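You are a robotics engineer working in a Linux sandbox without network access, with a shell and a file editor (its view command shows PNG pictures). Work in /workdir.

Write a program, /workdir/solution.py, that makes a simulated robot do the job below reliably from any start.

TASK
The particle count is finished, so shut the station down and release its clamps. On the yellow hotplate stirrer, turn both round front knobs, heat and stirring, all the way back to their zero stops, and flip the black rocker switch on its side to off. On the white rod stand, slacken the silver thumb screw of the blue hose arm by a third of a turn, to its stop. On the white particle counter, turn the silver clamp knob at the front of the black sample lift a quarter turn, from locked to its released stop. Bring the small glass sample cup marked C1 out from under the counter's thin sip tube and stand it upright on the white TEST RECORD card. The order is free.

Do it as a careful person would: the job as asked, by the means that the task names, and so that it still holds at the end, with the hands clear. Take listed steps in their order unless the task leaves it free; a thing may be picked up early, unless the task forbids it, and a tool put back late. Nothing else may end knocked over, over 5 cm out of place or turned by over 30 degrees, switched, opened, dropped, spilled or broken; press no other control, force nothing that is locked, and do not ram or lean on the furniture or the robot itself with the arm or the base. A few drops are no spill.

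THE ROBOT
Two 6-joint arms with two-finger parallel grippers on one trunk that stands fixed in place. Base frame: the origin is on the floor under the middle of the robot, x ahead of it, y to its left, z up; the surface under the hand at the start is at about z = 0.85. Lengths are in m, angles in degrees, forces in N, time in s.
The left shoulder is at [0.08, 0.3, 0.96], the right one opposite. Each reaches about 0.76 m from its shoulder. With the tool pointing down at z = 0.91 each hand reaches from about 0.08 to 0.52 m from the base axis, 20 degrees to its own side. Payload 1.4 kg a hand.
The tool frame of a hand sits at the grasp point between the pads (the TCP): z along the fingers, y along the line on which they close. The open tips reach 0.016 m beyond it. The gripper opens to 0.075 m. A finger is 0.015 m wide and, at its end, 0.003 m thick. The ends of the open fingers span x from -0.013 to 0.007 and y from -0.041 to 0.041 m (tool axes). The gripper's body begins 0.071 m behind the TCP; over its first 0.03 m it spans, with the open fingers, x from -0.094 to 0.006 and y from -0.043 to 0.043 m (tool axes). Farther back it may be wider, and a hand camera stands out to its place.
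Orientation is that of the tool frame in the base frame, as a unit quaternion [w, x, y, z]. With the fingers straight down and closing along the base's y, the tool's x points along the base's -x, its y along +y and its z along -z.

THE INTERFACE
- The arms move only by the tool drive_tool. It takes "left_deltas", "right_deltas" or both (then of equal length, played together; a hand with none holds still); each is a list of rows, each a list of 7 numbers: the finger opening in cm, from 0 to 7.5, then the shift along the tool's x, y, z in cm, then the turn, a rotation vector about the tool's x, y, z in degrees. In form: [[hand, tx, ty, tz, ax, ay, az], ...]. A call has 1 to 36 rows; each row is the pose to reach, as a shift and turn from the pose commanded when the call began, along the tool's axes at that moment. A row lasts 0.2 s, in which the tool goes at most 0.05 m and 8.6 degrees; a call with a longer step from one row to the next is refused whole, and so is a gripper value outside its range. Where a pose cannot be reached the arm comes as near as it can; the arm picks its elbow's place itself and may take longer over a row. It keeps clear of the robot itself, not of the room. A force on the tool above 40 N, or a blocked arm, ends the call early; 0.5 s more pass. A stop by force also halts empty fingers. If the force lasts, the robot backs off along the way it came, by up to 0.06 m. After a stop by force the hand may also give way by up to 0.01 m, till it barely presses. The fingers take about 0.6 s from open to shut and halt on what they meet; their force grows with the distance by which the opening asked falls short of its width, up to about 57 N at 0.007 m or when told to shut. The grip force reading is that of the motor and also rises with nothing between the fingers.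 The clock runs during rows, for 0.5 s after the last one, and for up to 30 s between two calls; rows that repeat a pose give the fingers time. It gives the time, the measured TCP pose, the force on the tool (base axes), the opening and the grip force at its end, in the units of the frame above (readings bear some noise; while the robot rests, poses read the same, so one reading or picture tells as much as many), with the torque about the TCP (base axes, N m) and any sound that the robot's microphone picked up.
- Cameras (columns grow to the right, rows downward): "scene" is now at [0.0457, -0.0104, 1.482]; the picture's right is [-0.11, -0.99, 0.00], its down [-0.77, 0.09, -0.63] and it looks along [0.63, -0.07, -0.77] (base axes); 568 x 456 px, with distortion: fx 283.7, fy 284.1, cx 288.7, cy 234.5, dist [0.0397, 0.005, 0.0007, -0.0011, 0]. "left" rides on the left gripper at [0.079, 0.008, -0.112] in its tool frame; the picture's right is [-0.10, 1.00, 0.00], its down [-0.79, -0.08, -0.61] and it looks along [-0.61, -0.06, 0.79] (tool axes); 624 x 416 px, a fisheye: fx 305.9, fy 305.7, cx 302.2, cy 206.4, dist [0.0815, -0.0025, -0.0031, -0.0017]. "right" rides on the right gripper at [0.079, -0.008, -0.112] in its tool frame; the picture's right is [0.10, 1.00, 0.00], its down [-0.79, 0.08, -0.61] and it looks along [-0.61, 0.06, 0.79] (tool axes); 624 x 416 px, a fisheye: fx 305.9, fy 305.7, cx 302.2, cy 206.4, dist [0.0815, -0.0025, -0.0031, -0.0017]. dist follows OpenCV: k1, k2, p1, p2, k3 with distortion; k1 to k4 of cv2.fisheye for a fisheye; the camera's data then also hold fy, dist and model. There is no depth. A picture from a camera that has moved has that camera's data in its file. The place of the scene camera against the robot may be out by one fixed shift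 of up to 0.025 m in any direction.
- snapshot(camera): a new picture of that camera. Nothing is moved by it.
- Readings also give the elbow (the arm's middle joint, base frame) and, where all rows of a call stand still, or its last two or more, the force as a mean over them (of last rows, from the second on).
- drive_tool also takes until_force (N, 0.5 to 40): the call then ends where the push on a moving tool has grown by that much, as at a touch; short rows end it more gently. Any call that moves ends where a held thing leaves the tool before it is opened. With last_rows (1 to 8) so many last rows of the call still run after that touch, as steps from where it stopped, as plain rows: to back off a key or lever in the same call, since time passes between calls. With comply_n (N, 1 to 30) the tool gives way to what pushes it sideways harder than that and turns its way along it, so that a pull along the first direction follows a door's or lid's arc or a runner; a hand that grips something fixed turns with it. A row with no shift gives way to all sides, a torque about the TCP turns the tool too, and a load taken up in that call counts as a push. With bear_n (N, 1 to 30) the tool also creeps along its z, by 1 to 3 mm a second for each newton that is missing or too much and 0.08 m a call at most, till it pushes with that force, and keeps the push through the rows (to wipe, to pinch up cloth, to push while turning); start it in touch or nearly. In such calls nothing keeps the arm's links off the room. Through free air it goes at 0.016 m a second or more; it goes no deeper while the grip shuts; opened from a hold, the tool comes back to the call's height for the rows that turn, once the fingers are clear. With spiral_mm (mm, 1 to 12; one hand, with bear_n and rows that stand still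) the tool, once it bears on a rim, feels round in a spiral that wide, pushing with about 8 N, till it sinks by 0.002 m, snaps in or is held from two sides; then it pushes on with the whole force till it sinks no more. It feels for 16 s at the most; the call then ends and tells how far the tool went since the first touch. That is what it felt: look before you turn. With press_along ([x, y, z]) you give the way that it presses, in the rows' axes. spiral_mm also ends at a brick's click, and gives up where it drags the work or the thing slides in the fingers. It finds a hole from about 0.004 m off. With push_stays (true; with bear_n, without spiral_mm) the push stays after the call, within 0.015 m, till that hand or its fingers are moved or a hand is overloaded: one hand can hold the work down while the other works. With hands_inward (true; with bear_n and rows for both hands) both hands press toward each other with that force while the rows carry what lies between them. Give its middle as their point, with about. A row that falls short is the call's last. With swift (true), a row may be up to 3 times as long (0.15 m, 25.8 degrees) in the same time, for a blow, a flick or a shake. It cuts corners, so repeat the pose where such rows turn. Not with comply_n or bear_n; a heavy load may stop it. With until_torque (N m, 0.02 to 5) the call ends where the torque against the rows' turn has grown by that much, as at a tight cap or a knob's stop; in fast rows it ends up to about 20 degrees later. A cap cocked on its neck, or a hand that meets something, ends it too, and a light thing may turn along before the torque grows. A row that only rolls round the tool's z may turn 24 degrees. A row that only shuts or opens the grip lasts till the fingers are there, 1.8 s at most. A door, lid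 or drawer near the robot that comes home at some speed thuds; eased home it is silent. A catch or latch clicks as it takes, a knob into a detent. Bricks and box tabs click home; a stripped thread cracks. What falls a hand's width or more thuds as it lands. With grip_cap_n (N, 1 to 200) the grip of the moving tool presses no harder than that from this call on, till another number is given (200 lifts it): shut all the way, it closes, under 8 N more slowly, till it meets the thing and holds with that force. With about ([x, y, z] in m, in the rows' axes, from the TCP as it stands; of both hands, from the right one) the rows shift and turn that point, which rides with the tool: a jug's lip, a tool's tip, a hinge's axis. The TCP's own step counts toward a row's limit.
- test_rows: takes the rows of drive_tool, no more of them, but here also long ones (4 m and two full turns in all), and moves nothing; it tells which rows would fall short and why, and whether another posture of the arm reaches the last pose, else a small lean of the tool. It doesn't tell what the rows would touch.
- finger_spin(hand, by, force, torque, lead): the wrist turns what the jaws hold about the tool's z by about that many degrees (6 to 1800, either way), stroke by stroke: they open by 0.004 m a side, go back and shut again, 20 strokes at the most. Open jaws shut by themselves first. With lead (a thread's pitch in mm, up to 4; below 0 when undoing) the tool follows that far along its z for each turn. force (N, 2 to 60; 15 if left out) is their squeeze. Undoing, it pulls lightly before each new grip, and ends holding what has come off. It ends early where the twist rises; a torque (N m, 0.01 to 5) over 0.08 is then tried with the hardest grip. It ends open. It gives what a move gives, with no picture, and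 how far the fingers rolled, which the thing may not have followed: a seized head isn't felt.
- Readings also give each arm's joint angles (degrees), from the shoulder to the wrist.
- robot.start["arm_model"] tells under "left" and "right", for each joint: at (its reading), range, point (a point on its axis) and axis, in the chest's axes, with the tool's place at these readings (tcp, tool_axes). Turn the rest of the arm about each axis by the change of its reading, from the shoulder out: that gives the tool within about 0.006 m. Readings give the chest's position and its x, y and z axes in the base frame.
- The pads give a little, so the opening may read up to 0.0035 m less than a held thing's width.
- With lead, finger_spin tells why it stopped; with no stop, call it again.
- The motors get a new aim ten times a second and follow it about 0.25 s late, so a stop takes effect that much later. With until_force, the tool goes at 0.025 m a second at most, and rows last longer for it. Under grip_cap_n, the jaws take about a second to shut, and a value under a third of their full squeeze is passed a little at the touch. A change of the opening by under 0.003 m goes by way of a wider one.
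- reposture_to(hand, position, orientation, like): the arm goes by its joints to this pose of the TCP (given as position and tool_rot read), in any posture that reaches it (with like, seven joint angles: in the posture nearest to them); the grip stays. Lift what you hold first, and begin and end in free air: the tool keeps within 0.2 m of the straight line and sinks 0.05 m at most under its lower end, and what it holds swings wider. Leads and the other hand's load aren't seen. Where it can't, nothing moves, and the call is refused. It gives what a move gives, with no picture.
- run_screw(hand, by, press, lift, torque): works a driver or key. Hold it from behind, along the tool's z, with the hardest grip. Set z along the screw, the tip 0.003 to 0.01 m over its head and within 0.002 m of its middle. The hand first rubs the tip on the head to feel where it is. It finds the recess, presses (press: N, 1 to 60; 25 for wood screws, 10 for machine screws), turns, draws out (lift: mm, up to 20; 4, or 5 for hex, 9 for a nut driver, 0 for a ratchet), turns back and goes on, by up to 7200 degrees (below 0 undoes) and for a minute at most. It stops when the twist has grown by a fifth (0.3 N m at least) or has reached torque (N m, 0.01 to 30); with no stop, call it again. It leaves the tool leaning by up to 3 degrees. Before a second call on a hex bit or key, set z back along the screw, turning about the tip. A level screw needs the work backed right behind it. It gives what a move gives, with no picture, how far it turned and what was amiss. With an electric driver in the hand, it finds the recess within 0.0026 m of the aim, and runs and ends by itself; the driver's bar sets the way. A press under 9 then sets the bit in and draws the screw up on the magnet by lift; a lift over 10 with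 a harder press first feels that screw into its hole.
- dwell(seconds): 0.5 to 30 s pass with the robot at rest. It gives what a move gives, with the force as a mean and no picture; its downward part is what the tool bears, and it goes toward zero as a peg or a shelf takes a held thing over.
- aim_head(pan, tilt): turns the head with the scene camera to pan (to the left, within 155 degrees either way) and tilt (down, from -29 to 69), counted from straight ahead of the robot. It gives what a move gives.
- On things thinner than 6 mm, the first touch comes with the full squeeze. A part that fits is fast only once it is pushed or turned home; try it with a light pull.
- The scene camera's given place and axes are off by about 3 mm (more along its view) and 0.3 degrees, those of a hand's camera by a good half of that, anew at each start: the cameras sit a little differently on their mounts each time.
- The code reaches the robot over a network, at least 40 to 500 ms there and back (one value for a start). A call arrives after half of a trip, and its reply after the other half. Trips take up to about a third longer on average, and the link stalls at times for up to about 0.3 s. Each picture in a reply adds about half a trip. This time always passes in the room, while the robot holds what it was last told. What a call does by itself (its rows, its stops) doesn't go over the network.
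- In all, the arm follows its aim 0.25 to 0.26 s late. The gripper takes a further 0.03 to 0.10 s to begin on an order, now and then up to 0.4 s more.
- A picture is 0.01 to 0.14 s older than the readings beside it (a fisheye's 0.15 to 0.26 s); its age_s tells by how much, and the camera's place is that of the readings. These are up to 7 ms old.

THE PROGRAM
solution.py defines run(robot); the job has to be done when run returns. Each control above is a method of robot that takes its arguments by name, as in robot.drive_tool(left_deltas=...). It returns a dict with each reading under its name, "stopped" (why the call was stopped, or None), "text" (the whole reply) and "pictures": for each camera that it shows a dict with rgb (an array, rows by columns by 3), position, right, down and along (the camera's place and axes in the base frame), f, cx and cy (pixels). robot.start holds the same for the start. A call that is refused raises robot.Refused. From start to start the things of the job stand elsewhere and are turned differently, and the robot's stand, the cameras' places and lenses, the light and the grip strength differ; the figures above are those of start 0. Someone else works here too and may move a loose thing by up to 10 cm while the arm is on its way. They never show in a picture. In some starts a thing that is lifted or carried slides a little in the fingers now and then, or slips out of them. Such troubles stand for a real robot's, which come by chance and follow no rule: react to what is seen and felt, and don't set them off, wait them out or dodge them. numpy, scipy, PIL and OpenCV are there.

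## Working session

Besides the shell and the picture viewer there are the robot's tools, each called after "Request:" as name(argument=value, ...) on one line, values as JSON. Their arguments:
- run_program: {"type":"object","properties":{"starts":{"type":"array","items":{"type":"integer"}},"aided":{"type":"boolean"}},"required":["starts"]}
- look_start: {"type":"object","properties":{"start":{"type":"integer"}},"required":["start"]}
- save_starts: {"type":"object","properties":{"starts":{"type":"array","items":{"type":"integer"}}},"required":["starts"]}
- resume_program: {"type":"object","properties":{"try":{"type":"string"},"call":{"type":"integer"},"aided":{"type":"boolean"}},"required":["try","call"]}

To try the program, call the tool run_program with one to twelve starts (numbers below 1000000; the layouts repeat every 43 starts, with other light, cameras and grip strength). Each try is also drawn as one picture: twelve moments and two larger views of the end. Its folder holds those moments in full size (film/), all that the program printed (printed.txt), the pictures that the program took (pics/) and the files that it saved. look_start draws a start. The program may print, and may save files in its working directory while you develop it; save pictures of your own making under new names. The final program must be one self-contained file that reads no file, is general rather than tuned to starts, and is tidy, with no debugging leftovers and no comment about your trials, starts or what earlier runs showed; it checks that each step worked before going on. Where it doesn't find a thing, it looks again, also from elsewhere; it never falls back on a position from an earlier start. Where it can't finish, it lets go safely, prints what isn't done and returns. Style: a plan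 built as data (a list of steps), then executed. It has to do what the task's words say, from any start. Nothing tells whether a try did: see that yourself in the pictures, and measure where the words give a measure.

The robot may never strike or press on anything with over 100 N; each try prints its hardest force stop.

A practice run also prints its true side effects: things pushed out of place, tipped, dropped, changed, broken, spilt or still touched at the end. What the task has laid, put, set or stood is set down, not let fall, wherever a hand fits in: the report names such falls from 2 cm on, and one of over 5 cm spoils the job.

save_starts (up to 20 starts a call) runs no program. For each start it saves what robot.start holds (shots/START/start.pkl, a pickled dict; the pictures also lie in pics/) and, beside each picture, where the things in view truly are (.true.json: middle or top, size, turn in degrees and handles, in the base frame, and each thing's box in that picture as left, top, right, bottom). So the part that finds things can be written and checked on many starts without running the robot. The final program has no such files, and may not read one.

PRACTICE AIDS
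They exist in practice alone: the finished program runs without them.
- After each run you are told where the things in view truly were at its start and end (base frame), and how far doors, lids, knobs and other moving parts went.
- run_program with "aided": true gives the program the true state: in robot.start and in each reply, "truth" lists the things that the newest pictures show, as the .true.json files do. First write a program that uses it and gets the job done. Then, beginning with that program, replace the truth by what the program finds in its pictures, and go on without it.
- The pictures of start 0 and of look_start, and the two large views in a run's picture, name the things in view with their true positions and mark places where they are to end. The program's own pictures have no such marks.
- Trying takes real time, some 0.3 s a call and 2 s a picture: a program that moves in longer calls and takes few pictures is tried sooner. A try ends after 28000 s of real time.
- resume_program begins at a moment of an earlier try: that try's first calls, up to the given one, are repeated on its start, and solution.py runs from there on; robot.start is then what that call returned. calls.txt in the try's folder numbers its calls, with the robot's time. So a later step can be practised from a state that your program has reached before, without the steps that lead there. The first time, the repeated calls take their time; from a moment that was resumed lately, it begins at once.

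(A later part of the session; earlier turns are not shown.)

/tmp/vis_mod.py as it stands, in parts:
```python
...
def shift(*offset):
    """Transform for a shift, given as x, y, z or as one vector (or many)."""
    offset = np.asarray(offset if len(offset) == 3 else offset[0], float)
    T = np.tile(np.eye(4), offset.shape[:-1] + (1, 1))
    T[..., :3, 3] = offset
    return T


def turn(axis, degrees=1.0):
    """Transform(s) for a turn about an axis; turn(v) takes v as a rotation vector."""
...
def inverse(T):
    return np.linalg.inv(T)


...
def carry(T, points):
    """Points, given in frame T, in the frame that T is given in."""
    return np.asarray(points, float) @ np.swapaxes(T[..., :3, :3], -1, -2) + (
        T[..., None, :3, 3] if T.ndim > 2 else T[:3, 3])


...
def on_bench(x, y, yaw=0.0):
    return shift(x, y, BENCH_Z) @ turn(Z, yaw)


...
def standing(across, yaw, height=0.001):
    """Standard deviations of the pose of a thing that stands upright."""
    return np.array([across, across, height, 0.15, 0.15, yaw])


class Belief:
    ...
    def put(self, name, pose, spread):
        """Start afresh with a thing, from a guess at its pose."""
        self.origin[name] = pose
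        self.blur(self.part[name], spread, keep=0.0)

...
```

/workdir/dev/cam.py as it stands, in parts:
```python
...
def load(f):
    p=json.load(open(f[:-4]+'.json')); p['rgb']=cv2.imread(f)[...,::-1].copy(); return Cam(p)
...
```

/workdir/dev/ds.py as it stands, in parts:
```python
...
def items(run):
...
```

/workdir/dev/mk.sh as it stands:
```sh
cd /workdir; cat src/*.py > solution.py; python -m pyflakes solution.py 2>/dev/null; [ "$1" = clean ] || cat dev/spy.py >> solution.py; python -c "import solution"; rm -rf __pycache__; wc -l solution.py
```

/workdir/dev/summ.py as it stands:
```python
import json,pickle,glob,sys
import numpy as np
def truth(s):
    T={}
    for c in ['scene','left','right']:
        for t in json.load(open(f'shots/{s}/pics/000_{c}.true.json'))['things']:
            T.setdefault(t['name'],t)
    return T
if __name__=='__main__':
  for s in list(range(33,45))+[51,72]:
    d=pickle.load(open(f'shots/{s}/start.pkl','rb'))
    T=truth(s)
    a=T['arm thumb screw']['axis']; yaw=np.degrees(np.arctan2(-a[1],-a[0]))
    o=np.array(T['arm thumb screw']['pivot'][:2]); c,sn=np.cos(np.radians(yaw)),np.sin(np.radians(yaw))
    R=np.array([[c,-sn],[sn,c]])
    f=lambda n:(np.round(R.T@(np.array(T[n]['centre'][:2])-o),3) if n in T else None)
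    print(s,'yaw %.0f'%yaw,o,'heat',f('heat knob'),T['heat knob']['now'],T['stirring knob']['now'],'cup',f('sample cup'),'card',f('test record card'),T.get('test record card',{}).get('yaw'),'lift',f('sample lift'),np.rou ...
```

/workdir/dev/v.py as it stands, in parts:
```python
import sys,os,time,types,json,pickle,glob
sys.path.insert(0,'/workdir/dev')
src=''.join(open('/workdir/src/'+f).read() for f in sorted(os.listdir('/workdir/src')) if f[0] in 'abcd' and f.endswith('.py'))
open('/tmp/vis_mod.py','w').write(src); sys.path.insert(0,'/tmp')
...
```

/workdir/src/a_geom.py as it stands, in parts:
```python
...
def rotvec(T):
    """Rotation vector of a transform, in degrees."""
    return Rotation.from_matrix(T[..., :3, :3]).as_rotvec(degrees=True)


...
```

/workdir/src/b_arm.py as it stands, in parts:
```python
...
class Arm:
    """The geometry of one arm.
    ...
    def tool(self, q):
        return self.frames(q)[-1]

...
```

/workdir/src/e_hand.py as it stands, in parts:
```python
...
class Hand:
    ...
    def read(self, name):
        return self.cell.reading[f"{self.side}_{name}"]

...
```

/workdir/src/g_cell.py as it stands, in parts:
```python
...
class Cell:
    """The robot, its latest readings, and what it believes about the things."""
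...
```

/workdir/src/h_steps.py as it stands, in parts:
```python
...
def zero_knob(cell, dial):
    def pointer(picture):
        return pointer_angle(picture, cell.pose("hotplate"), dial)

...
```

View /workdir/view/a.png

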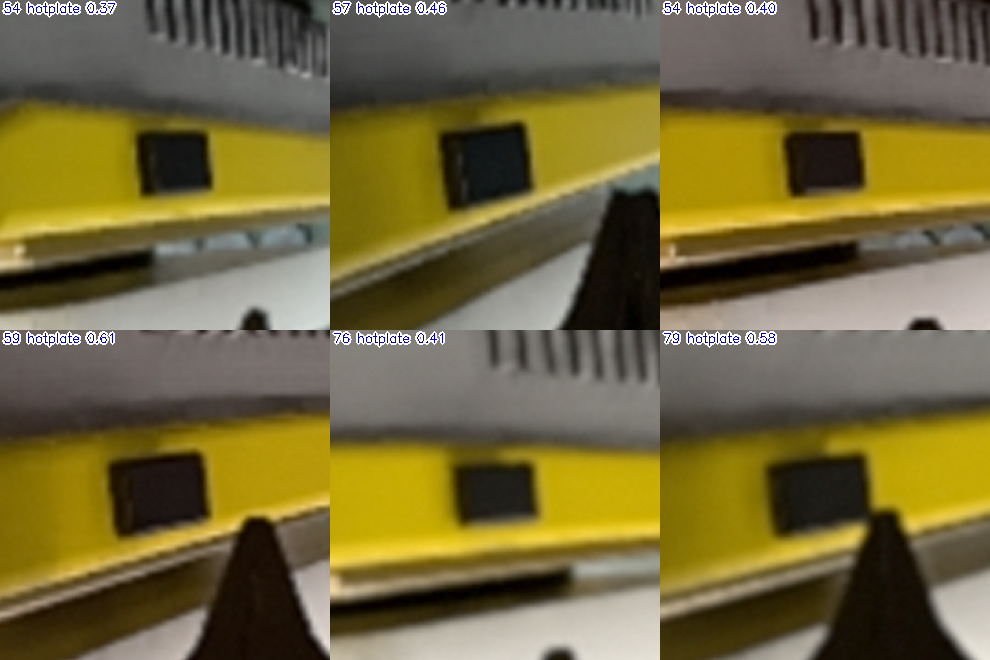

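View /workdir/view/b.png

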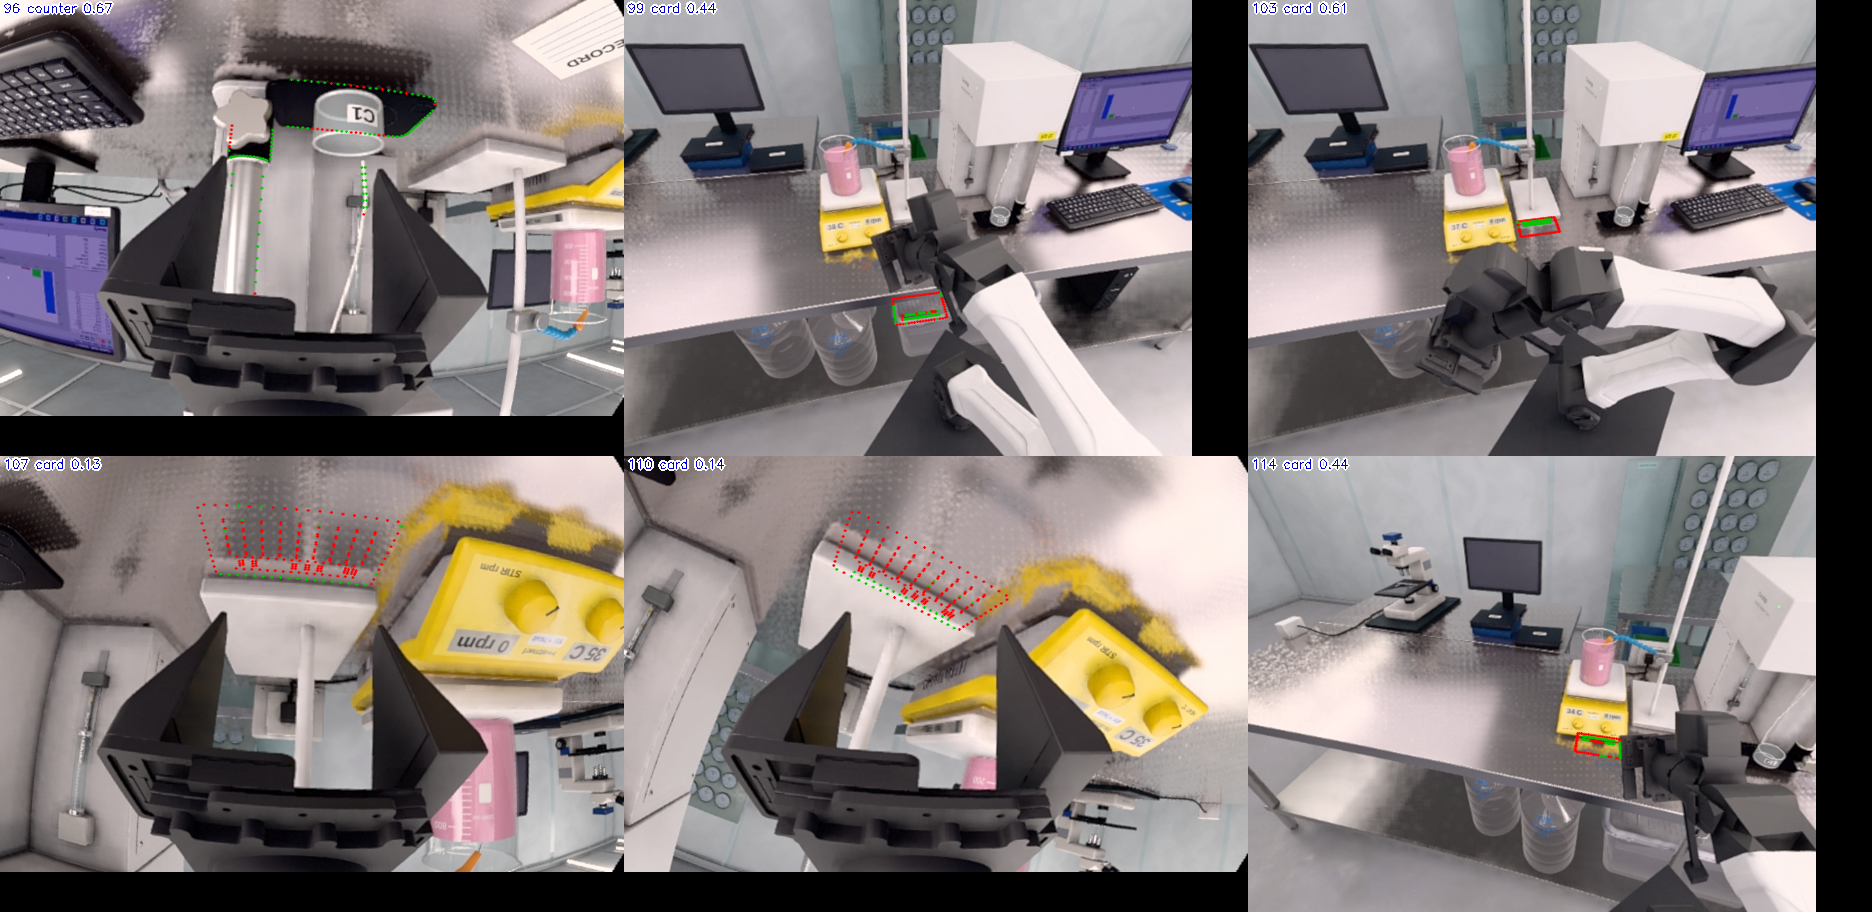

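```bash
cd /workdir && cat > dev/pt.py <<'EOF'
import sys,os,time,pickle,types
sys.path.insert(0,'/workdir/dev')
open('/tmp/all_mod.py','w').write(''.join(open('/workdir/src/'+f).read() for f in sorted(os.listdir('/workdir/src')) if f.endswith('.py'))); sys.path.insert(0,'/tmp')
import all_mod
from all_mod import *
from summ import truth
np.set_printoptions(precision=3,suppress=True,linewidth=190)
def places(s):
    T=truth(s); a=T['arm thumb screw']['axis']; yaw=np.degrees(np.arctan2(-a[1],-a[0])); St=on_bench(*T['arm thumb screw']['pivot'][:2],yaw)
    P={'stand':St,'hotplate':St@shift(-0.117,0.157,0)@turn(Z,2.7),'counter':St@shift(-0.085,-0.386,0)}
    if 'sample cup' in T: c=T['sample cup']['centre']; P['cup']=shift(c[0],c[1],0.874)@turn(Z,yaw)
    if 'test record card' in T: c=T['test record card']; P['card']=on_bench(*c['centre'][:2],c['yaw'])
    return P
def cell(s):
    r=types.SimpleNamespace(start=pickle.load(open(f'/workdir/shots/{s}/start.pkl','rb')))
    c=Cell(r)
    for n,T in places(s).items(): c.belief.put(n,T,standing(0.001,0.1))
    return c
def stations():
    out={}
    for s in range(43): out.setdefault(tuple(np.round(places(s)['stand'][:2,3],3)),[]).append(s)
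    return out
if __name__=='__main__':
    for k,v in sorted(stations().items()): print(np.array(k),v)
    R=np.array([carry(inverse(P['counter']),P['card'][:3,3]) for P in map(places,range(43)) if 'card' in P]); print(len(R),R.min(0),R.max(0)); print(R[np.argsort(R[:,1])][:,:2].T)
EOF
python dev/pt.py
```

```text
[ 0.503 -0.727] [1]
[ 0.62  -0.208] [2]
[ 0.62  -0.008] [11]
[0.62  0.092] [4]
[ 0.67  -0.358] [8]
[ 0.67  -0.058] [7, 15, 17, 23, 26, 32, 38]
[ 0.67  -0.008] [0, 30]
[0.67  0.142] [24]
[0.67  0.242] [29]
[ 0.72  -0.108] [27]
[ 0.72  -0.058] [3]
[ 0.72  -0.008] [9, 16, 18, 31, 39, 41, 42]
[0.72  0.042] [13]
[0.72  0.092] [19, 35]
[ 0.77  -0.158] [34, 37]
[ 0.77  -0.058] [14, 22, 33, 40]
[ 0.77  -0.008] [10, 21, 25]
[0.77  0.042] [5, 6, 12, 20, 28, 36]
43 [-0.193  0.152  0.   ] [-0.096  0.422  0.   ]
[[-0.096 -0.182 -0.119 -0.151 -0.18  -0.153 -0.155 -0.169 -0.118 -0.135 -0.104 -0.133 -0.165 -0.138 -0.144 -0.128 -0.185 -0.105 -0.193 -0.171 -0.097 -0.096 -0.146 -0.158 -0.153 -0.19
  -0.145 -0.144 -0.13  -0.174 -0.103 -0.127 -0.17  -0.125 -0.175 -0.166 -0.114 -0.106 -0.176 -0.167 -0.181 -0.191 -0.152]
 [ 0.152  0.161  0.172  0.175  0.182  0.19   0.197  0.201  0.207  0.212  0.213  0.218  0.23   0.232  0.236  0.239  0.244  0.246  0.248  0.252  0.261  0.262  0.265  0.286  0.302  0.304
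   0.311  0.312  0.327  0.331  0.341  0.344  0.347  0.347  0.354  0.354  0.366  0.372  0.374  0.388  0.395  0.403  0.422]]
```

```bash
cd /workdir && cat src/a_geom.py src/b_arm.py > solution.py && cat >> solution.py <<'EOF'

def run(robot):
    A = Arm('left'); np.set_printoptions(suppress=True, precision=1, linewidth=200)
    def rep(o):
        w, x, y, z = o['left_tool_rot']
        return shift(o['left_position']) @ turn(Rotation.from_quat([x, y, z, w]).as_rotvec(degrees=True))
    o = robot.drive_tool(left_deltas=[[7.5, 0, 0, -k * 3, 0, 0, 0] for k in range(1, 8)])
    q = np.array([35, 52, 30, 20, 10, 20.]); C = A.tool(q)
    x, y, z, w = Rotation.from_matrix(C[:3, :3]).as_quat()
    o = robot.reposture_to(hand='left', position=C[:3, 3].tolist(), orientation=[w, x, y, z])
    def go(dq, n, hold, tag):
        nonlocal q, C
        qs = q + np.array(dq) * np.r_[np.arange(1, n + 1) / n, [1] * hold][:, None]
        S = inverse(C) @ A.tool(qs)
        o = robot.drive_tool(left_deltas=np.c_[np.full(len(S), 7.5), 100 * S[:, :3, 3], rotvec(S)].tolist())
        q = qs[-1]; C = A.tool(q); M = rep(o)
        d = 1000 * turn(Z, q[0])[:3, :3].T @ (M[:3, 3] - C[:3, 3])
        print(tag, 'e', (np.array(o['left_joint angles'])[[1, 3, 4]] - q[1:4]), 'd', d, 'F', o['left_wrist_force'])
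    for i in range(10): go([0] * 6, 1, 0, 'zero1')
    for i in range(6): go([0] * 6, 1, 7, 'zero8')
    for i in range(4):
        go([0, -4, 0, 0, 0, 0], 4, 1, 'sh-'); go([0] * 6, 1, 1, ' zero'); go([0, 4, 0, 0, 0, 0], 4, 1, 'sh+'); go([0] * 6, 1, 1, ' zero')
    for i in range(5):
        go([0, -6, 8, -2, 0, 0], 4, 1, 'in '); go([0, 6, -8, 2, 0, 0], 4, 1, 'out'); go([0] * 6, 1, 1, ' zero')
    print(' ' * 2500)
EOF
```

```text
(no output)
```

Request:
run_program(starts=[96], aided=true)

```text
start 96: the program ran to its end; ended at 79 s after 49 calls; force stops 0; side effects: none; picture: runs/013_start96/film.png
truly, at the start (base frame, m): heat knob middle [0.648, 0.191, 0.901], turned to 120.0 degrees (shut 0.0, open 270.0); stirring knob middle [0.651, 0.107, 0.901], turned to 135.0 degrees (shut 0.0, open 270.0); arm thumb screw middle [0.755, -0.008, 1.152], turned to 0.0 degrees (shut 0.0, open 120.0); lift clamp knob middle [0.643, -0.394, 0.902], turned to 0.0 degrees (shut 0.0, open 90.0); sample cup middle [0.667, -0.278, 0.892], turned 152.0 degrees; test record card middle [0.533, 0.028, 0.851], turned -44.0 degrees; sample lift middle [0.684, -0.352, 0.884], slid to -0.0 (shut 0.0, open 0.035); control key middle [0.613, -0.542, 0.873], slid to -0.0 (shut 0.0, open 0.003); function key middle [0.616, -0.563, 0.873], slid to -0.0 (shut 0.0, open 0.003); shift key middle [0.633, -0.549, 0.874], slid to -0.0 (shut 0.0, open 0.003); caps lock key middle [0.651, -0.541, 0.876], slid to -0.0 (shut 0.0, open 0.003); system key middle [0.618, -0.582, 0.873], slid to -0.0 (shut 0.0, open 0.003); tab key middle [0.67, -0.537, 0.878], slid to -0.0 (shut 0.0, open 0.003); letter z key middle [0.637, -0.579, 0.874], slid to -0.0 (shut 0.0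, open 0.003); grave key middle [0.688, -0.53, 0.88], slid to -0.0 (shut 0.0, open 0.003); letter a key middle [0.654, -0.567, 0.876], slid to -0.0 (shut 0.0, open 0.003)
truly, at the end (base frame, m): heat knob middle [0.648, 0.191, 0.901], turned to 120.0 degrees (shut 0.0, open 270.0); stirring knob middle [0.651, 0.107, 0.901], turned to 135.0 degrees (shut 0.0, open 270.0); arm thumb screw middle [0.755, -0.008, 1.152], turned to 0.0 degrees (shut 0.0, open 120.0); lift clamp knob middle [0.643, -0.394, 0.902], turned to 0.0 degrees (shut 0.0, open 90.0); sample cup middle [0.667, -0.278, 0.892], turned 152.0 degrees; test record card middle [0.533, 0.028, 0.851], turned -44.0 degrees; sample lift middle [0.684, -0.352, 0.884], slid to -0.0 (shut 0.0, open 0.035); control key middle [0.613, -0.542, 0.873], slid to -0.0 (shut 0.0, open 0.003); function key middle [0.616, -0.563, 0.873], slid to -0.0 (shut 0.0, open 0.003); shift key middle [0.633, -0.549, 0.874], slid to -0.0 (shut 0.0, open 0.003); caps lock key middle [0.651, -0.541, 0.876], slid to -0.0 (shut 0.0, open 0.003); system key middle [0.618, -0.582, 0.873], slid to -0.0 (shut 0.0, open 0.003); tab key middle [0.67, -0.537, 0.878], slid to -0.0 (shut 0.0, open 0.003); letter z key middle [0.637, -0.579, 0.874], slid to -0.0 (shut 0.0, open 0.003); grave key middle [0.688, -0.53, 0.88], slid to -0.0 (shut 0.0, open 0.003); letter a key middle [0.654, -0.567, 0.876], slid to -0.0 (shut 0.0, open 0.003)
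truly, parts that move: heat knob turns from 0 (shut) to 270 (open) degrees: 120 at the start, 120 to 120 on the way, 120 at the end; stirring knob turns from 0 (shut) to 270 (open) degrees: 135 at the start, 135 to 135 on the way, 135 at the end; arm thumb screw turns from 0 (shut) to 120 (open) degrees: 0 at the start, 0 to 0 on the way, 0 at the end; lift clamp knob turns from 0 (shut) to 90 (open) degrees: 0 at the start, 0 to 0 on the way, 0 at the end; sample lift slides from 0 (shut) to 35 (open) mm: -0 at the start, -0 to -0 on the way, -0 at the end; control key slides from 0 (shut) to 3 (open) mm: -0 at the start, -0 to -0 on the way, -0 at the end; function key slides from 0 (shut) to 3 (open) mm: -0 at the start, -0 to -0 on the way, -0 at the end; shift key slides from 0 (shut) to 3 (open) mm: -0 at the start, -0 to -0 on the way, -0 at the end
```

```bash
cd /workdir && cat runs/013_start96/printed.txt | sed 's/  */ /g'
```

```text
zero1 e [-1.5 2.4 -0.7] d [-2.5 0. 0.4] F [-12.7, -9.0, -6.8]
zero1 e [-1.4 1.5 -0.7] d [-2.4 -0. 7.6] F [-10.4, -7.3, -4.3]
zero1 e [-1.4 1.4 -0.7] d [-2.4 -0. 7.7] F [-9.3, -6.6, -6.0]
zero1 e [-1.4 1.4 -0.7] d [-2.4 0. 7.8] F [-9.9, -6.4, -4.7]
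zero1 e [-1.4 1.4 -0.7] d [-2.3 -0. 7.8] F [-10.1, -6.0, -4.7]
zero1 e [-1.4 1.4 -0.7] d [-2.3 -0. 7.9] F [-9.6, -7.4, -4.3]
zero1 e [-1.4 1.3 -0.7] d [-2.3 -0. 7.9] F [-8.8, -5.5, -4.7]
zero1 e [-1.4 1.3 -0.7] d [-2.3 -0. 8. ] F [-9.7, -6.1, -3.7]
zero1 e [-1.4 1.3 -0.7] d [-2.3 -0. 8. ] F [-9.4, -7.0, -4.0]
zero1 e [-1.4 1.3 -0.7] d [-2.2 -0.1 8.1] F [-9.5, -6.4, -4.6]
zero8 e [-1.3 1.2 -0.7] d [-2.2 -0.1 8.1] F [-8.3, -5.3, -3.8]
zero8 e [-1.3 1.2 -0.6] d [-2.2 -0.1 8.1] F [-7.9, -5.5, -3.5]
zero8 e [-1.3 1.2 -0.6] d [-2.1 -0.1 8.2] F [-7.4, -5.7, -2.7]
zero8 e [-1.3 1.1 -0.6] d [-2.1 -0.1 8.2] F [-7.1, -5.2, -2.8]
zero8 e [-1.3 1.1 -0.6] d [-2.1 -0.1 8.3] F [-6.3, -5.1, -3.7]
zero8 e [-1.2 1. -0.6] d [-2. -0.1 8.3] F [-7.6, -5.7, -3.3]
sh- e [0.4 0.7 0.3] d [ 2.1 0. -11.4] F [1.6, 0.9, -0.8]
 zero e [0.4 0.7 0.3] d [ 2.2 -0.1 -11.4] F [0.6, 0.4, 0.0]
sh+ e [-0.7 0.5 -0.3] d [-1. 1.5 5.5] F [-1.9, -1.5, -2.1]
 zero e [-0.7 0.5 -0.3] d [-0.9 1.6 5.5] F [-3.5, -2.7, -1.1]
sh- e [ 0.1 1.2 -0.2] d [ 2.1 0.5 -10.4] F [10.9, 7.6, 5.6]
 zero e [ 0.2 1.2 -0.2] d [ 2.3 0.5 -10.8] F [6.9, 5.2, 3.8]
sh+ e [-1.7 2.1 -0.9] d [-3. 0.4 7.3] F [-10.3, -8.2, -5.7]
 zero e [-1.8 2.1 -0.9] d [-3. 0.4 7.5] F [-7.2, -4.9, -3.4]
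sh- e [ 0.5 0.2 -0.4] d [ 3.3 0.7 -7. ] F [11.3, 5.7, 5.7]
 zero e [ 0.6 0.5 -0.4] d [ 3.3 0.7 -9.1] F [7.7, 5.6, 5.2]
sh+ e [-1.4 1. -0.6] d [-2.5 1. 10. ] F [-2.0, -1.2, -0.1]
 zero e [-1.4 1. -0.6] d [-2.5 1. 9.9] F [-2.0, -1.2, 0.3]
sh- e [1. 0.1 0.4] d [ 3.6 -0.3 -13.6] F [11.5, 8.5, 4.8]
 zero e [0.9 0.1 0.4] d [ 3.4 -0.1 -11.8] F [6.8, 4.3, 2.8]
sh+ e [-1.1 1.3 -0.7] d [-1.7 0.1 5.2] F [-3.7, -1.9, -1.0]
 zero e [-1.1 1.3 -0.6] d [-1.6 0. 5.1] F [-4.3, -1.8, -1.6]
in e [ 0.6 -0.1 0.6] d [ 1.4 0.7 -7.9] F [8.0, 5.8, 3.9]
out e [-1.6 2. -1.4] d [-1.5 0.4 7.7] F [-10.0, -5.6, -4.4]
 zero e [-1.6 2. -1.4] d [-1.6 0.5 7.9] F [-7.5, -4.3, -3.9]
in e [0.2 0.5 0. ] d [ 1.2 2.1 -6.3] F [2.0, 1.2, 1.7]
out e [-1.4 2.3 -1.5] d [-1.1 0.8 2.9] F [-8.5, -6.5, -4.9]
 zero e [-1.4 2.2 -1.5] d [-1. 0.8 4.1] F [-8.8, -6.4, -4.6]
in e [-0.3 1.5 -0.5] d [ 0.2 0.7 -6.9] F [8.6, 5.6, 4.8]
out e [-1.1 1.6 -0.9] d [-1. 0.7 3.5] F [-9.3, -6.3, -5.1]
 zero e [-1.1 1.4 -0.9] d [-0.9 0.5 4.8] F [-9.4, -6.9, -5.3]
in e [0.6 0.4 0.5] d [ 1.4 0.1 -12.2] F [11.9, 9.9, 4.5]
out e [-2. 3.5 -1.9] d [-2.2 0.9 2.2] F [-8.1, -5.2, -5.2]
 zero e [-2. 3.5 -1.9] d [-2.2 0.9 2.3] F [-8.9, -5.6, -4.4]
in e [0.4 0.3 0.4] d [ 1.3 0.9 -8.9] F [7.6, 5.9, 3.8]
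out e [-1.7 3.4 -2.3] d [-0.5 0.7 1.1] F [-8.9, -5.3, -5.0]
 zero e [-1.7 3.4 -2.3] d [-0.5 0.7 1. ] F [-9.3, -5.4, -5.6]
 
```

```bash
cd /workdir && python - <<'EOF'
import pickle
L=pickle.load(open('runs/011_start96/log.pkl','rb'))
rows=[e['kw']['left_deltas'] for e in L if e['kind']=='drive_tool' and e['n']==80][0]
src=open('src/a_geom.py').read()+open('src/b_arm.py').read()+'''
def run(robot):
    def p(o): print(o['time'], o['left_position'], o['left_joint angles'], o['left_wrist_force'], o['left_ft_torque'], o['stopped'])
    p(robot.start)
    rows = %r
    print(robot.test_rows(left_deltas=rows)['text'][:600])
    p(robot.drive_tool(left_deltas=rows))
    for k in range(3): p(robot.dwell(seconds=1))
    robot.snapshot(camera='left'); robot.snapshot(camera='scene')
    for k in range(3): p(robot.drive_tool(left_deltas=[[0]*7]*2))
    print(' '*2500)
'''%rows
open('solution.py','w').write(src); print(rows)
EOF
sed -n 77,81p runs/011_start96/calls.txt
```

```text
[[0.0, 0.03483105298971445, 0.2303075361035467, 0.6251022500864761, 0.037048751133321046, 0.08450089165423703, -0.12812639041925633], [0.0, 0.07023907170582433, 0.45988366191590524, 1.2491706818342274, 0.0740612786670749, 0.16918099191246908, -0.2560732545724512], [0.0, 0.10663978812677222, 0.6881588104660996, 1.8714953554498204, 0.11103842330712875, 0.2540338984823205, -0.3838459430031911], [0.0, 0.10663978812672781, 0.6881588104661107, 1.8714953554498148, 0.11103842330713745, 0.2540338984823065, -0.3838459430031863]]
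77 166.9 s drive_tool
78 168.2 s dwell
79 168.7 s snapshot
80 171.6 s drive_tool
81 173.3 s drive_tool
```

Request:
resume_program(try="011_start96", call=79, aided=true)

```text
start 96: the program ran to its end; ended at 173 s after 10 calls; force stops 1, the hardest at 40 N; side effects: none; picture: runs/014_start96/film.png
truly, at the start (base frame, m): heat knob middle [0.648, 0.191, 0.901], turned to 120.0 degrees (shut 0.0, open 270.0); stirring knob middle [0.651, 0.107, 0.901], turned to 135.0 degrees (shut 0.0, open 270.0); arm thumb screw middle [0.755, -0.008, 1.152], turned to 0.0 degrees (shut 0.0, open 120.0); lift clamp knob middle [0.643, -0.394, 0.902], turned to 0.0 degrees (shut 0.0, open 90.0); sample cup middle [0.667, -0.278, 0.892], turned 152.0 degrees; test record card middle [0.533, 0.028, 0.851], turned -44.0 degrees; sample lift middle [0.684, -0.352, 0.884], slid to -0.0 (shut 0.0, open 0.035); control key middle [0.613, -0.542, 0.873], slid to -0.0 (shut 0.0, open 0.003); function key middle [0.616, -0.563, 0.873], slid to -0.0 (shut 0.0, open 0.003); shift key middle [0.633, -0.549, 0.874], slid to -0.0 (shut 0.0, open 0.003); caps lock key middle [0.651, -0.541, 0.876], slid to -0.0 (shut 0.0, open 0.003); system key middle [0.618, -0.582, 0.873], slid to -0.0 (shut 0.0, open 0.003); tab key middle [0.67, -0.537, 0.878], slid to -0.0 (shut 0.0, open 0.003); letter z key middle [0.637, -0.579, 0.874], slid to -0.0 (shut 0.0, open 0.003); grave key middle [0.688, -0.53, 0.88], slid to -0.0 (shut 0.0, open 0.003); letter a key middle [0.654, -0.567, 0.876], slid to -0.0 (shut 0.0, open 0.003)
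truly, at the end (base frame, m): heat knob middle [0.648, 0.191, 0.901], turned to 0.2 degrees (shut 0.0, open 270.0); stirring knob middle [0.651, 0.107, 0.901], turned to 0.2 degrees (shut 0.0, open 270.0); stirrer power switch middle [0.775, 0.261, 0.902], turned to 13.0 degrees (shut -13.0, open 13.0); arm thumb screw middle [0.755, -0.008, 1.152], turned to 0.0 degrees (shut 0.0, open 120.0); lift clamp knob middle [0.643, -0.394, 0.902], turned to 0.0 degrees (shut 0.0, open 90.0); sample cup middle [0.667, -0.278, 0.892], turned 152.0 degrees; test record card middle [0.533, 0.028, 0.851], turned -44.0 degrees; hotplate stirrer middle [0.799, 0.156, 0.9], turned -87.0 degrees; big beaker middle [0.826, 0.166, 1.03], turned -38.0 degrees; tube stand middle [0.855, -0.048, 1.21], turned -90.0 degrees; blue hose arm middle [0.786, 0.025, 1.165], turned to 0.0 degrees (shut 0.0, open 110.0); hotplate stirrer cord middle [1.035, 0.039, 0.859]; boss sleeve middle [0.782, -0.028, 1.155], slid to -0.0 (shut -0.25, open 0.3); control key middle [0.613, -0.542, 0.873], slid to -0.0 (shut 0.0, open 0.003); function key middle [0.616, -0.563, 0.873], slid to -0.0 (shut 0.0, open 0.003); hotplate stirrer plug middle [1.093, -0.03, 0.908], turned -90.0 degrees
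truly, parts that move: heat knob turns from 0 (shut) to 270 (open) degrees: 120 at the start, -0 to 120 on the way, 0.2 at the end; stirring knob turns from 0 (shut) to 270 (open) degrees: 135 at the start, -0 to 135 on the way, 0.2 at the end; arm thumb screw turns from 0 (shut) to 120 (open) degrees: 0 at the start, 0 to 0 on the way, 0 at the end; lift clamp knob turns from 0 (shut) to 90 (open) degrees: 0 at the start, 0 to 0 on the way, 0 at the end; sample lift slides from 0 (shut) to 35 (open) mm: -0 at the start, -0 to -0 on the way, -0 at the end; control key slides from 0 (shut) to 3 (open) mm: -0 at the start, -0 to -0 on the way, -0 at the end; function key slides from 0 (shut) to 3 (open) mm: -0 at the start, -0 to -0 on the way, -0 at the end; shift key slides from 0 (shut) to 3 (open) mm: -0 at the start, -0 to -0 on the way, -0 at the end
```

```bash
cd /workdir && cat runs/014_start96/printed.txt | sed 's/  */ /g'; ls runs/014_start96/pics; python - <<'EOF'
import cv2,glob,numpy as np
f=sorted(glob.glob('runs/014_start96/pics/*.png')); a=cv2.imread([x for x in f if 'left' in x][-1]); b=cv2.imread([x for x in f if 'scene' in x][-1])
b=cv2.resize(b[60:268,60:372],(624,416),interpolation=cv2.INTER_CUBIC); cv2.imwrite('view/a.png',np.c_[a.transpose(0,2,1),b.transpose(0,2,1)].transpose(0,2,1))
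EOF
```

```text
159.8 [0.7484, 0.2842, 0.9423] [-5.2, 59.1, 0.0, 51.0, 3.1, 57.9, -16.1] [-9.7, -1.0, -0.9] [0.0, -0.11, -0.04] None
every row is in reach
162.0 [0.7691, 0.2809, 0.947] [-4.8, 67.7, 0.0, 33.8, 10.9, 58.0, -15.7] [-17.8, -0.4, -1.1] [0.05, -0.11, -0.04] None
163.9 [0.7682, 0.2809, 0.942] [-4.8, 68.2, 0.0, 33.3, 11.6, 58.0, -15.7] [-15.0, -1.4, -0.6] [0.01, -0.1, -0.01] None
165.8 [0.7683, 0.2808, 0.942] [-4.8, 68.2, 0.0, 33.3, 11.6, 58.0, -15.7] [-14.9, -0.9, -1.0] [0.0, -0.1, -0.02] None
167.7 [0.7684, 0.2807, 0.942] [-4.8, 68.3, 0.0, 33.2, 11.6, 58.0, -15.7] [-15.2, -0.8, -0.9] [0.03, -0.11, -0.05] None
170.0 [0.7684, 0.2806, 0.942] [-4.8, 68.3, 0.0, 33.2, 11.6, 58.0, -15.7] [-15.1, 0.0, -0.1] [0.03, -0.13, -0.03] None
171.3 [0.7685, 0.2805, 0.942] [-4.8, 68.3, 0.0, 33.2, 11.6, 58.0, -15.7] [-14.2, -1.4, -0.2] [0.02, -0.13, -0.04] None
172.5 [0.7685, 0.2805, 0.942] [-4.8, 68.3, 0.0, 33.1, 11.6, 58.0, -15.7] [-13.2, -1.0, -1.0] [0.02, -0.11, -0.07] None
 
101_left.json
101_left.png
108_left.json
108_left.png
109_scene.json
109_scene.png
```

View /workdir/view/a.png

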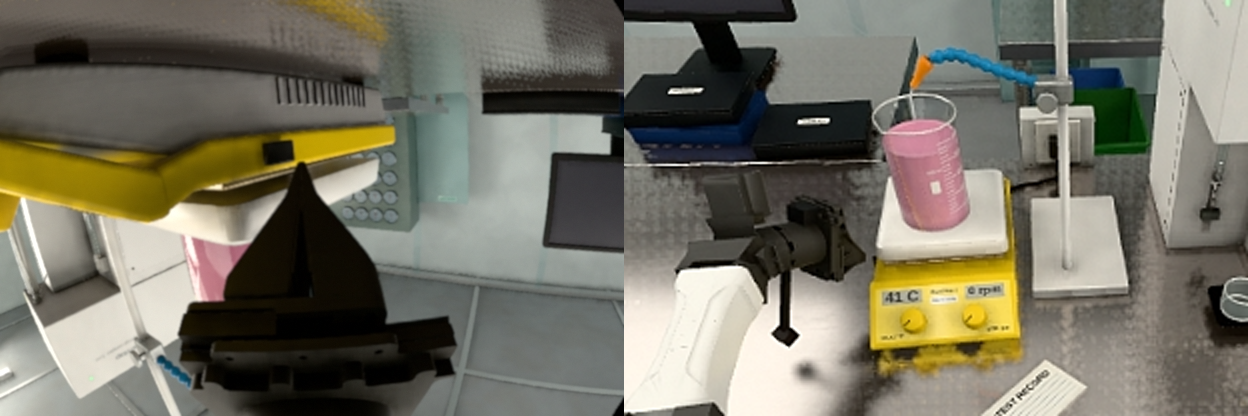

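```bash
cd /workdir && for s in 48 57 96; do echo == $s; sed -n '/plan_haul/,/cup_is_on_card True/p' runs/011_start$s/printed.txt | grep -v FIT | sed 's/  */ /g; s/[a-z_]*>haul_cup>//; s/ M \[.*\]//; s/rot \[[^]]*\]//' | cut -c1-120 | head -34; done
```

```text
== 48
126 RES plan_haul right [ 0.74 0. -0.67] op 0.075 card True cup in C [-0.023 0.093 0.024] 0.4s
127 214.8 r reach>go_to>travel lag [-1.9 -1. -2.1]  op 74.9 F [4.9, 1.1, 0.8] z 0.9484
130 219.2 r reach>settle>glide lag [-0.5 -1.2 0.8]  op 74.9 F [-6.2, -0.4, -1.0] z 0.9187
133 222.9 r reach>settle>glide lag [-0.6 0.6 -0.4]  op 74.9 F [-5.7, 0.2, 0.0] z 0.9108
134 224.3 r reach>settle>glide lag [1. 0.8 1.8]  op 74.9 F [-5.1, 0.8, -0.3] z 0.8990
135 225.2 r reach>settle>glide lag [-0.1 0.2 -2.4]  op 74.9 F [-6.5, 0.4, -0.2] z 0.8948
136 226.2 r reach>settle>glide lag [-0.1 0.6 -0.1]  op 74.9 F [-4.3, 0.8, -1.7] z 0.8971
137 229.2 r squeeze lag [-0.4 -0.5 -0.9]  op 55.6 F [-1.1, -0.1, 0.1] z 0.8962
138 230.2 r carry_cup>settle>glide lag [ 0.4 -0.2 0.9]  op 55.6 F [1.0, -0.2, -2.0] z 0.8992
139 232.1 r carry_cup>settle>glide lag [-1.3 -0.2 -5.3]  op 55.4 F [5.1, -0.2, -0.9] z 0.8930
140 233.1 r carry_cup>settle>glide lag [-0.7 0.3 -0.4]  op 55.4 F [0.3, -1.0, -2.5] z 0.8978
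141 234.1 r carry_cup>settle>glide lag [2.2 0.5 7.1]  op 55.4 F [1.3, -1.0, 1.1] z 0.8960
142 235.1 r carry_cup>settle>glide lag [-0.9 -0.1 -3.9]  op 55.4 F [0.1, 0.6, 0.2] z 0.8850
143 236.0 r carry_cup>settle>glide lag [-1.9 0.2 -3.2]  op 55.4 F [4.5, -0.8, -2.2] z 0.8857
144 239.0 r carry_cup>settle>glide lag [ 2.1 -1.1 2.5]  op 55.4 F [-3.8, -1.9, 0.6] z 0.8914
145 240.0 r carry_cup>settle>glide lag [1.2 0.2 1.9]  op 55.4 F [-4.2, -2.9, 0.8] z 0.8908
146 240.9 r carry_cup>settle>glide lag [-1.6 0.2 -2.7]  op 55.4 F [0.0, 0.1, 1.2] z 0.8863
149 244.2 r carry_cup>settle>glide lag [-0.7 -1. -1.8]  op 55.4 F [-1.1, -1.5, -2.4] z 0.8864
150 245.2 r carry_cup>settle>glide lag [ 0. 0. -0.]  op 55.4 F [-1.2, 0.4, -3.0] z 0.8882
151 246.6 r carry_cup>settle>glide lag [ 1.8 -0.4 2.7]  op 55.4 F [-5.3, -1.7, -1.3] z 0.8909
152 247.6 r carry_cup>settle>glide lag [1.1 0.9 1.5]  op 55.4 F [-3.2, -1.9, 0.3] z 0.8897
153 248.5 r carry_cup>settle>glide lag [-2.6 -0.3 -1.7]  op 55.4 F [-2.1, -0.6, 0.1] z 0.8865
154 249.7 r carry_cup>settle>glide lag [ 1.1 -0.7 0.8]  op 55.4 F [-2.8, -0.4, -0.9] z 0.8897
155 251.1 r carry_cup>settle>glide lag [-1.3 1. -1.6]  op 55.4 F [4.2, 1.6, -0.3] z 0.8874
156 252.0 r carry_cup>settle>glide lag [ 0.2 -0.5 1. ]  op 55.4 F [0.9, -0.3, -0.8] z 0.8899
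157 253.0 r lower_until_it_rests>glide lag [0.5 0.5 1.7]  op 55.4 F [-0.6, -1.0, 1.9] z 0.8886
158 254.0 r lower_until_it_rests>glide lag [0.4 0.8 1.7]  op 55.4 F [0.5, -0.3, 2.3] z 0.8857
159 254.9 r lower_until_it_rests>glide lag [0.7 0.5 1.5]  op 55.4 F [0.0, 0.2, 1.4] z 0.8825
160 255.9 r lower_until_it_rests>glide lag [0.6 0.4 0.5]  op 55.4 F [0.1, -0.7, 1.1] z 0.8785
161 256.9 r lower_until_it_rests>glide lag [1.4 0.4 0.9]  op 55.4 F [0.3, -0.3, 1.9] z 0.8759
162 257.9 r lower_until_it_rests>glide lag [ 1.2 -0.2 1.1]  op 55.4 F [0.4, -0.1, 1.2] z 0.8731
163 258.8 r lower_until_it_rests>glide lag [2.1 0.8 3. ]  op 55.4 F [-0.1, -0.2, 1.5] z 0.8719
164 259.9 r let_go lag [1.5 1.5 0.5]  op 55.4 F [-1.0, -0.8, 0.5] z 0.8725
165 261.5 r let_go lag [1.7 0.9 0.5]  op 74.8 F [-2.5, -2.1, 0.4] z 0.8725
== 57
117 RES plan_haul right [ 0.77 -0.16 -0.62] op 0.064 card True cup in C [-0.024 0.059 0.024] 0.4s
118 206.6 r reach>go_to>travel lag [-0.8 -0.8 -6. ]  op 63.7 F [6.2, -0.2, 0.3] z 0.9408
121 210.5 r reach>settle>glide lag [-0.8 1.8 3.9]  op 63.7 F [-5.9, 0.7, -0.2] z 0.9201
122 211.4 r reach>settle>glide lag [ 1. -0.5 1.5]  op 63.7 F [-4.7, 1.8, -0.4] z 0.9176
125 214.7 r reach>settle>glide lag [-0.7 -0.4 -1.3]  op 63.7 F [-6.0, 2.0, -0.2] z 0.9095
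126 216.1 r reach>settle>glide lag [0.9 0.2 2.4]  op 63.6 F [-5.8, 2.1, 0.2] z 0.9003
127 217.0 r reach>settle>glide lag [1.7 0.4 2.4]  op 63.6 F [-4.2, 0.7, 1.5] z 0.9003
128 218.0 r reach>settle>glide lag [1.6 0.1 2.5]  op 63.6 F [-0.1, -0.1, 2.0] z 0.9004
129 219.0 r reach>settle>glide lag [1.2 1. 0.1]  op 63.6 F [1.7, 0.1, 1.7] z 0.8980
130 221.3 r squeeze lag [-0.9 -1.3 -0.8]  op 56.0 F [-1.5, 0.8, 0.8] z 0.8972
131 222.3 r carry_cup>settle>glide lag [-1. 0.4 -1.5]  op 56.0 F [-2.7, -0.6, -1.0] z 0.8977
132 224.3 r carry_cup>settle>glide lag [ -4.6 -0.7 -10.1]  op 56.0 F [4.0, -0.3, -1.7] z 0.8890
133 225.3 r carry_cup>settle>glide lag [-1.1 0.4 1.7]  op 56.0 F [-0.2, 1.3, -1.0] z 0.9009
134 226.3 r carry_cup>settle>glide lag [ 3.2 -1.6 3.9]  op 55.7 F [-6.2, 1.4, -0.2] z 0.9031
135 227.4 r carry_cup>settle>glide lag [-1. 1.3 -0.6]  op 55.7 F [-0.3, -0.7, 0.9] z 0.8885
136 232.8 r carry_cup>settle>glide lag [ 1.6 -0.2 -1.4]  op 55.7 F [-2.5, -1.7, -0.3] z 0.8876
137 233.8 r carry_cup>settle>glide lag [ 0.1 -1. -0.5]  op 55.7 F [-0.4, -1.6, -2.2] z 0.8886
140 236.8 r lower_until_it_rests>glide lag [0.2 1.1 3. ]  op 55.7 F [-0.6, -1.9, 2.3] z 0.8887
141 237.7 r lower_until_it_rests>glide lag [-0.1 1.3 1.2]  op 55.7 F [-0.5, -0.9, 1.9] z 0.8839
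142 238.7 r lower_until_it_rests>glide lag [-0.9 0.8 0.9]  op 55.7 F [0.4, 0.0, 1.3] z 0.8806
143 239.7 r lower_until_it_rests>glide lag [-0.7 0.6 1.1]  op 55.7 F [0.5, -0.3, 1.7] z 0.8778
144 240.6 r lower_until_it_rests>glide lag [-1.3 1. 0.6]  op 55.7 F [0.1, -1.1, 2.2] z 0.8743
145 241.6 r lower_until_it_rests>glide lag [-0.1 1.6 2.7]  op 55.7 F [-1.3, -1.9, 2.3] z 0.8733
146 242.6 r let_go lag [-0.4 1.5 0.9]  op 55.7 F [1.7, -0.1, -1.0] z 0.8742
147 244.0 r let_go lag [-0.3 1.4 0.9]  op 63.9 F [-0.2, -0.7, -1.0] z 0.8742
148 245.7 r let_go lag [ 1.9 -0.1 1.5]  op 63.9 F [4.3, 0.6, -1.2] z 0.9180
149 247.4 r move_cup>find_cup>inspect>go_to>travel lag [-1.4 1.1 1.5]  op 74.8 F [0.9, 0.9, -3.1] z 0.9761
152 251.2 r move_cup>find_card>inspect>go_to>travel lag [-0.1 -0.7 -1.2]  op 74.8 F [-6.0, -1.2, -2.2] z 0.9508
154 RES cup_is_on_card True [-0.2 -4.2 1.5] 0.0s
== 96
168 RES plan_haul right [ 0.71 -0.23 -0.67] op 0.075 card True cup in C [-0.018 0.116 0.024] 0.4s
169 346.6 r reach>go_to>travel lag [-3.1 -1.7 -1.2]  op 75.2 F [5.4, 0.2, 0.7] z 0.9493
172 351.6 r reach>settle>glide lag [-0.5 1. 4.1]  op 75.2 F [-5.8, 0.1, -0.9] z 0.9220
173 352.9 r reach>settle>glide lag [1.1 0. 0.5]  op 75.2 F [-0.1, 0.7, 2.3] z 0.9184
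176 357.3 r reach>settle>glide lag [-0.9 -0.5 -2.8]  op 75.2 F [-5.6, 0.6, -1.8] z 0.9085
177 358.6 r reach>settle>glide lag [ 0.4 -0. 0.5]  op 75.2 F [-4.6, -0.7, -1.2] z 0.9117
178 360.3 r reach>settle>glide lag [-1. 0.5 -0.4]  op 75.2 F [-6.4, -0.2, -0.3] z 0.8968
179 361.8 r reach>settle>glide lag [ 1.8 -0.1 2.5]  op 75.2 F [3.3, 2.1, 2.0] z 0.8998
180 363.1 r reach>settle>glide lag [-2.1 0.4 -2.3]  op 75.2 F [-4.7, -0.6, 0.3] z 0.8950
181 364.4 r reach>settle>glide lag [ 0.3 -0.9 -0.5]  op 75.2 F [-6.7, 0.1, -1.2] z 0.8967
182 367.9 r squeeze lag [0.5 0.5 0.6]  op 56.0 F [-4.3, 0.3, -0.2] z 0.8973
183 369.2 r carry_cup>settle>glide lag [-0.2 -0.2 1. ]  op 56.0 F [-6.3, -0.2, -2.2] z 0.9003
184 371.7 r carry_cup>settle>glide lag [-3.2 -0.2 -8.2]  op 56.0 F [4.9, 1.1, -1.2] z 0.8912
185 373.0 r carry_cup>settle>glide lag [0.9 0.8 1.2]  op 56.0 F [0.5, -0.4, -3.0] z 0.9006
186 374.5 r carry_cup>settle>glide lag [ 2.1 -0.5 5.6]  op 56.0 F [0.0, -0.5, 1.4] z 0.8942
187 375.8 r carry_cup>settle>glide lag [ 0. 0.4 -2.2]  op 56.0 F [-2.5, -0.1, 1.0] z 0.8863
188 377.0 r carry_cup>settle>glide lag [-2.2 -0.6 -3.6]  op 56.0 F [-0.5, 0.1, -1.7] z 0.8849
189 383.5 r carry_cup>settle>glide lag [1.1 2.3 3.9]  op 56.0 F [-4.9, -6.2, -1.0] z 0.8924
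190 384.9 r carry_cup>settle>glide lag [ 0.7 -1.4 0.2]  op 56.0 F [-4.6, -5.5, -1.6] z 0.8887
193 388.9 r lower_until_it_rests>glide lag [-0.3 0.4 -1.5]  op 56.0 F [-3.3, -2.7, -0.6] z 0.8841
194 390.2 r lower_until_it_rests>glide lag [0.3 0.7 0.1]  op 56.0 F [-1.1, -0.6, 0.5] z 0.8826
195 391.5 r lower_until_it_rests>glide lag [0.1 0.7 1. ]  op 56.0 F [-0.7, -0.3, 1.8] z 0.8805
196 392.8 r lower_until_it_rests>glide lag [-0.1 -0.2 -0.7]  op 56.0 F [0.4, -0.1, 0.7] z 0.8759
197 394.1 r lower_until_it_rests>glide lag [0.7 0.8 1.2]  op 56.0 F [1.0, 0.0, 1.9] z 0.8747
198 395.5 r let_go lag [0. 1.7 1. ]  op 56.0 F [1.2, 0.3, -0.5] z 0.8757
199 397.1 r let_go lag [0.1 1.6 0.7]  op 75.2 F [-4.7, -6.3, -0.5] z 0.8754
200 399.2 r let_go lag [ 0.2 0.2 -6.8]  op 75.2 F [1.5, 0.6, -2.5] z 0.9151
201 401.1 r move_cup>find_cup>inspect>go_to>travel lag [-0.3 -2.5 3.7]  op 75.2 F [2.9, 4.6, 1.7] z 0.9783
204 405.6 r move_cup>find_card>inspect>go_to>travel lag [0.5 0.1 0.7]  op 75.2 F [-5.5, -5.5, -2.1] z 0.9419
206 RES cup_is_on_card True [0.4 0.2 1.7] 0.0s
```

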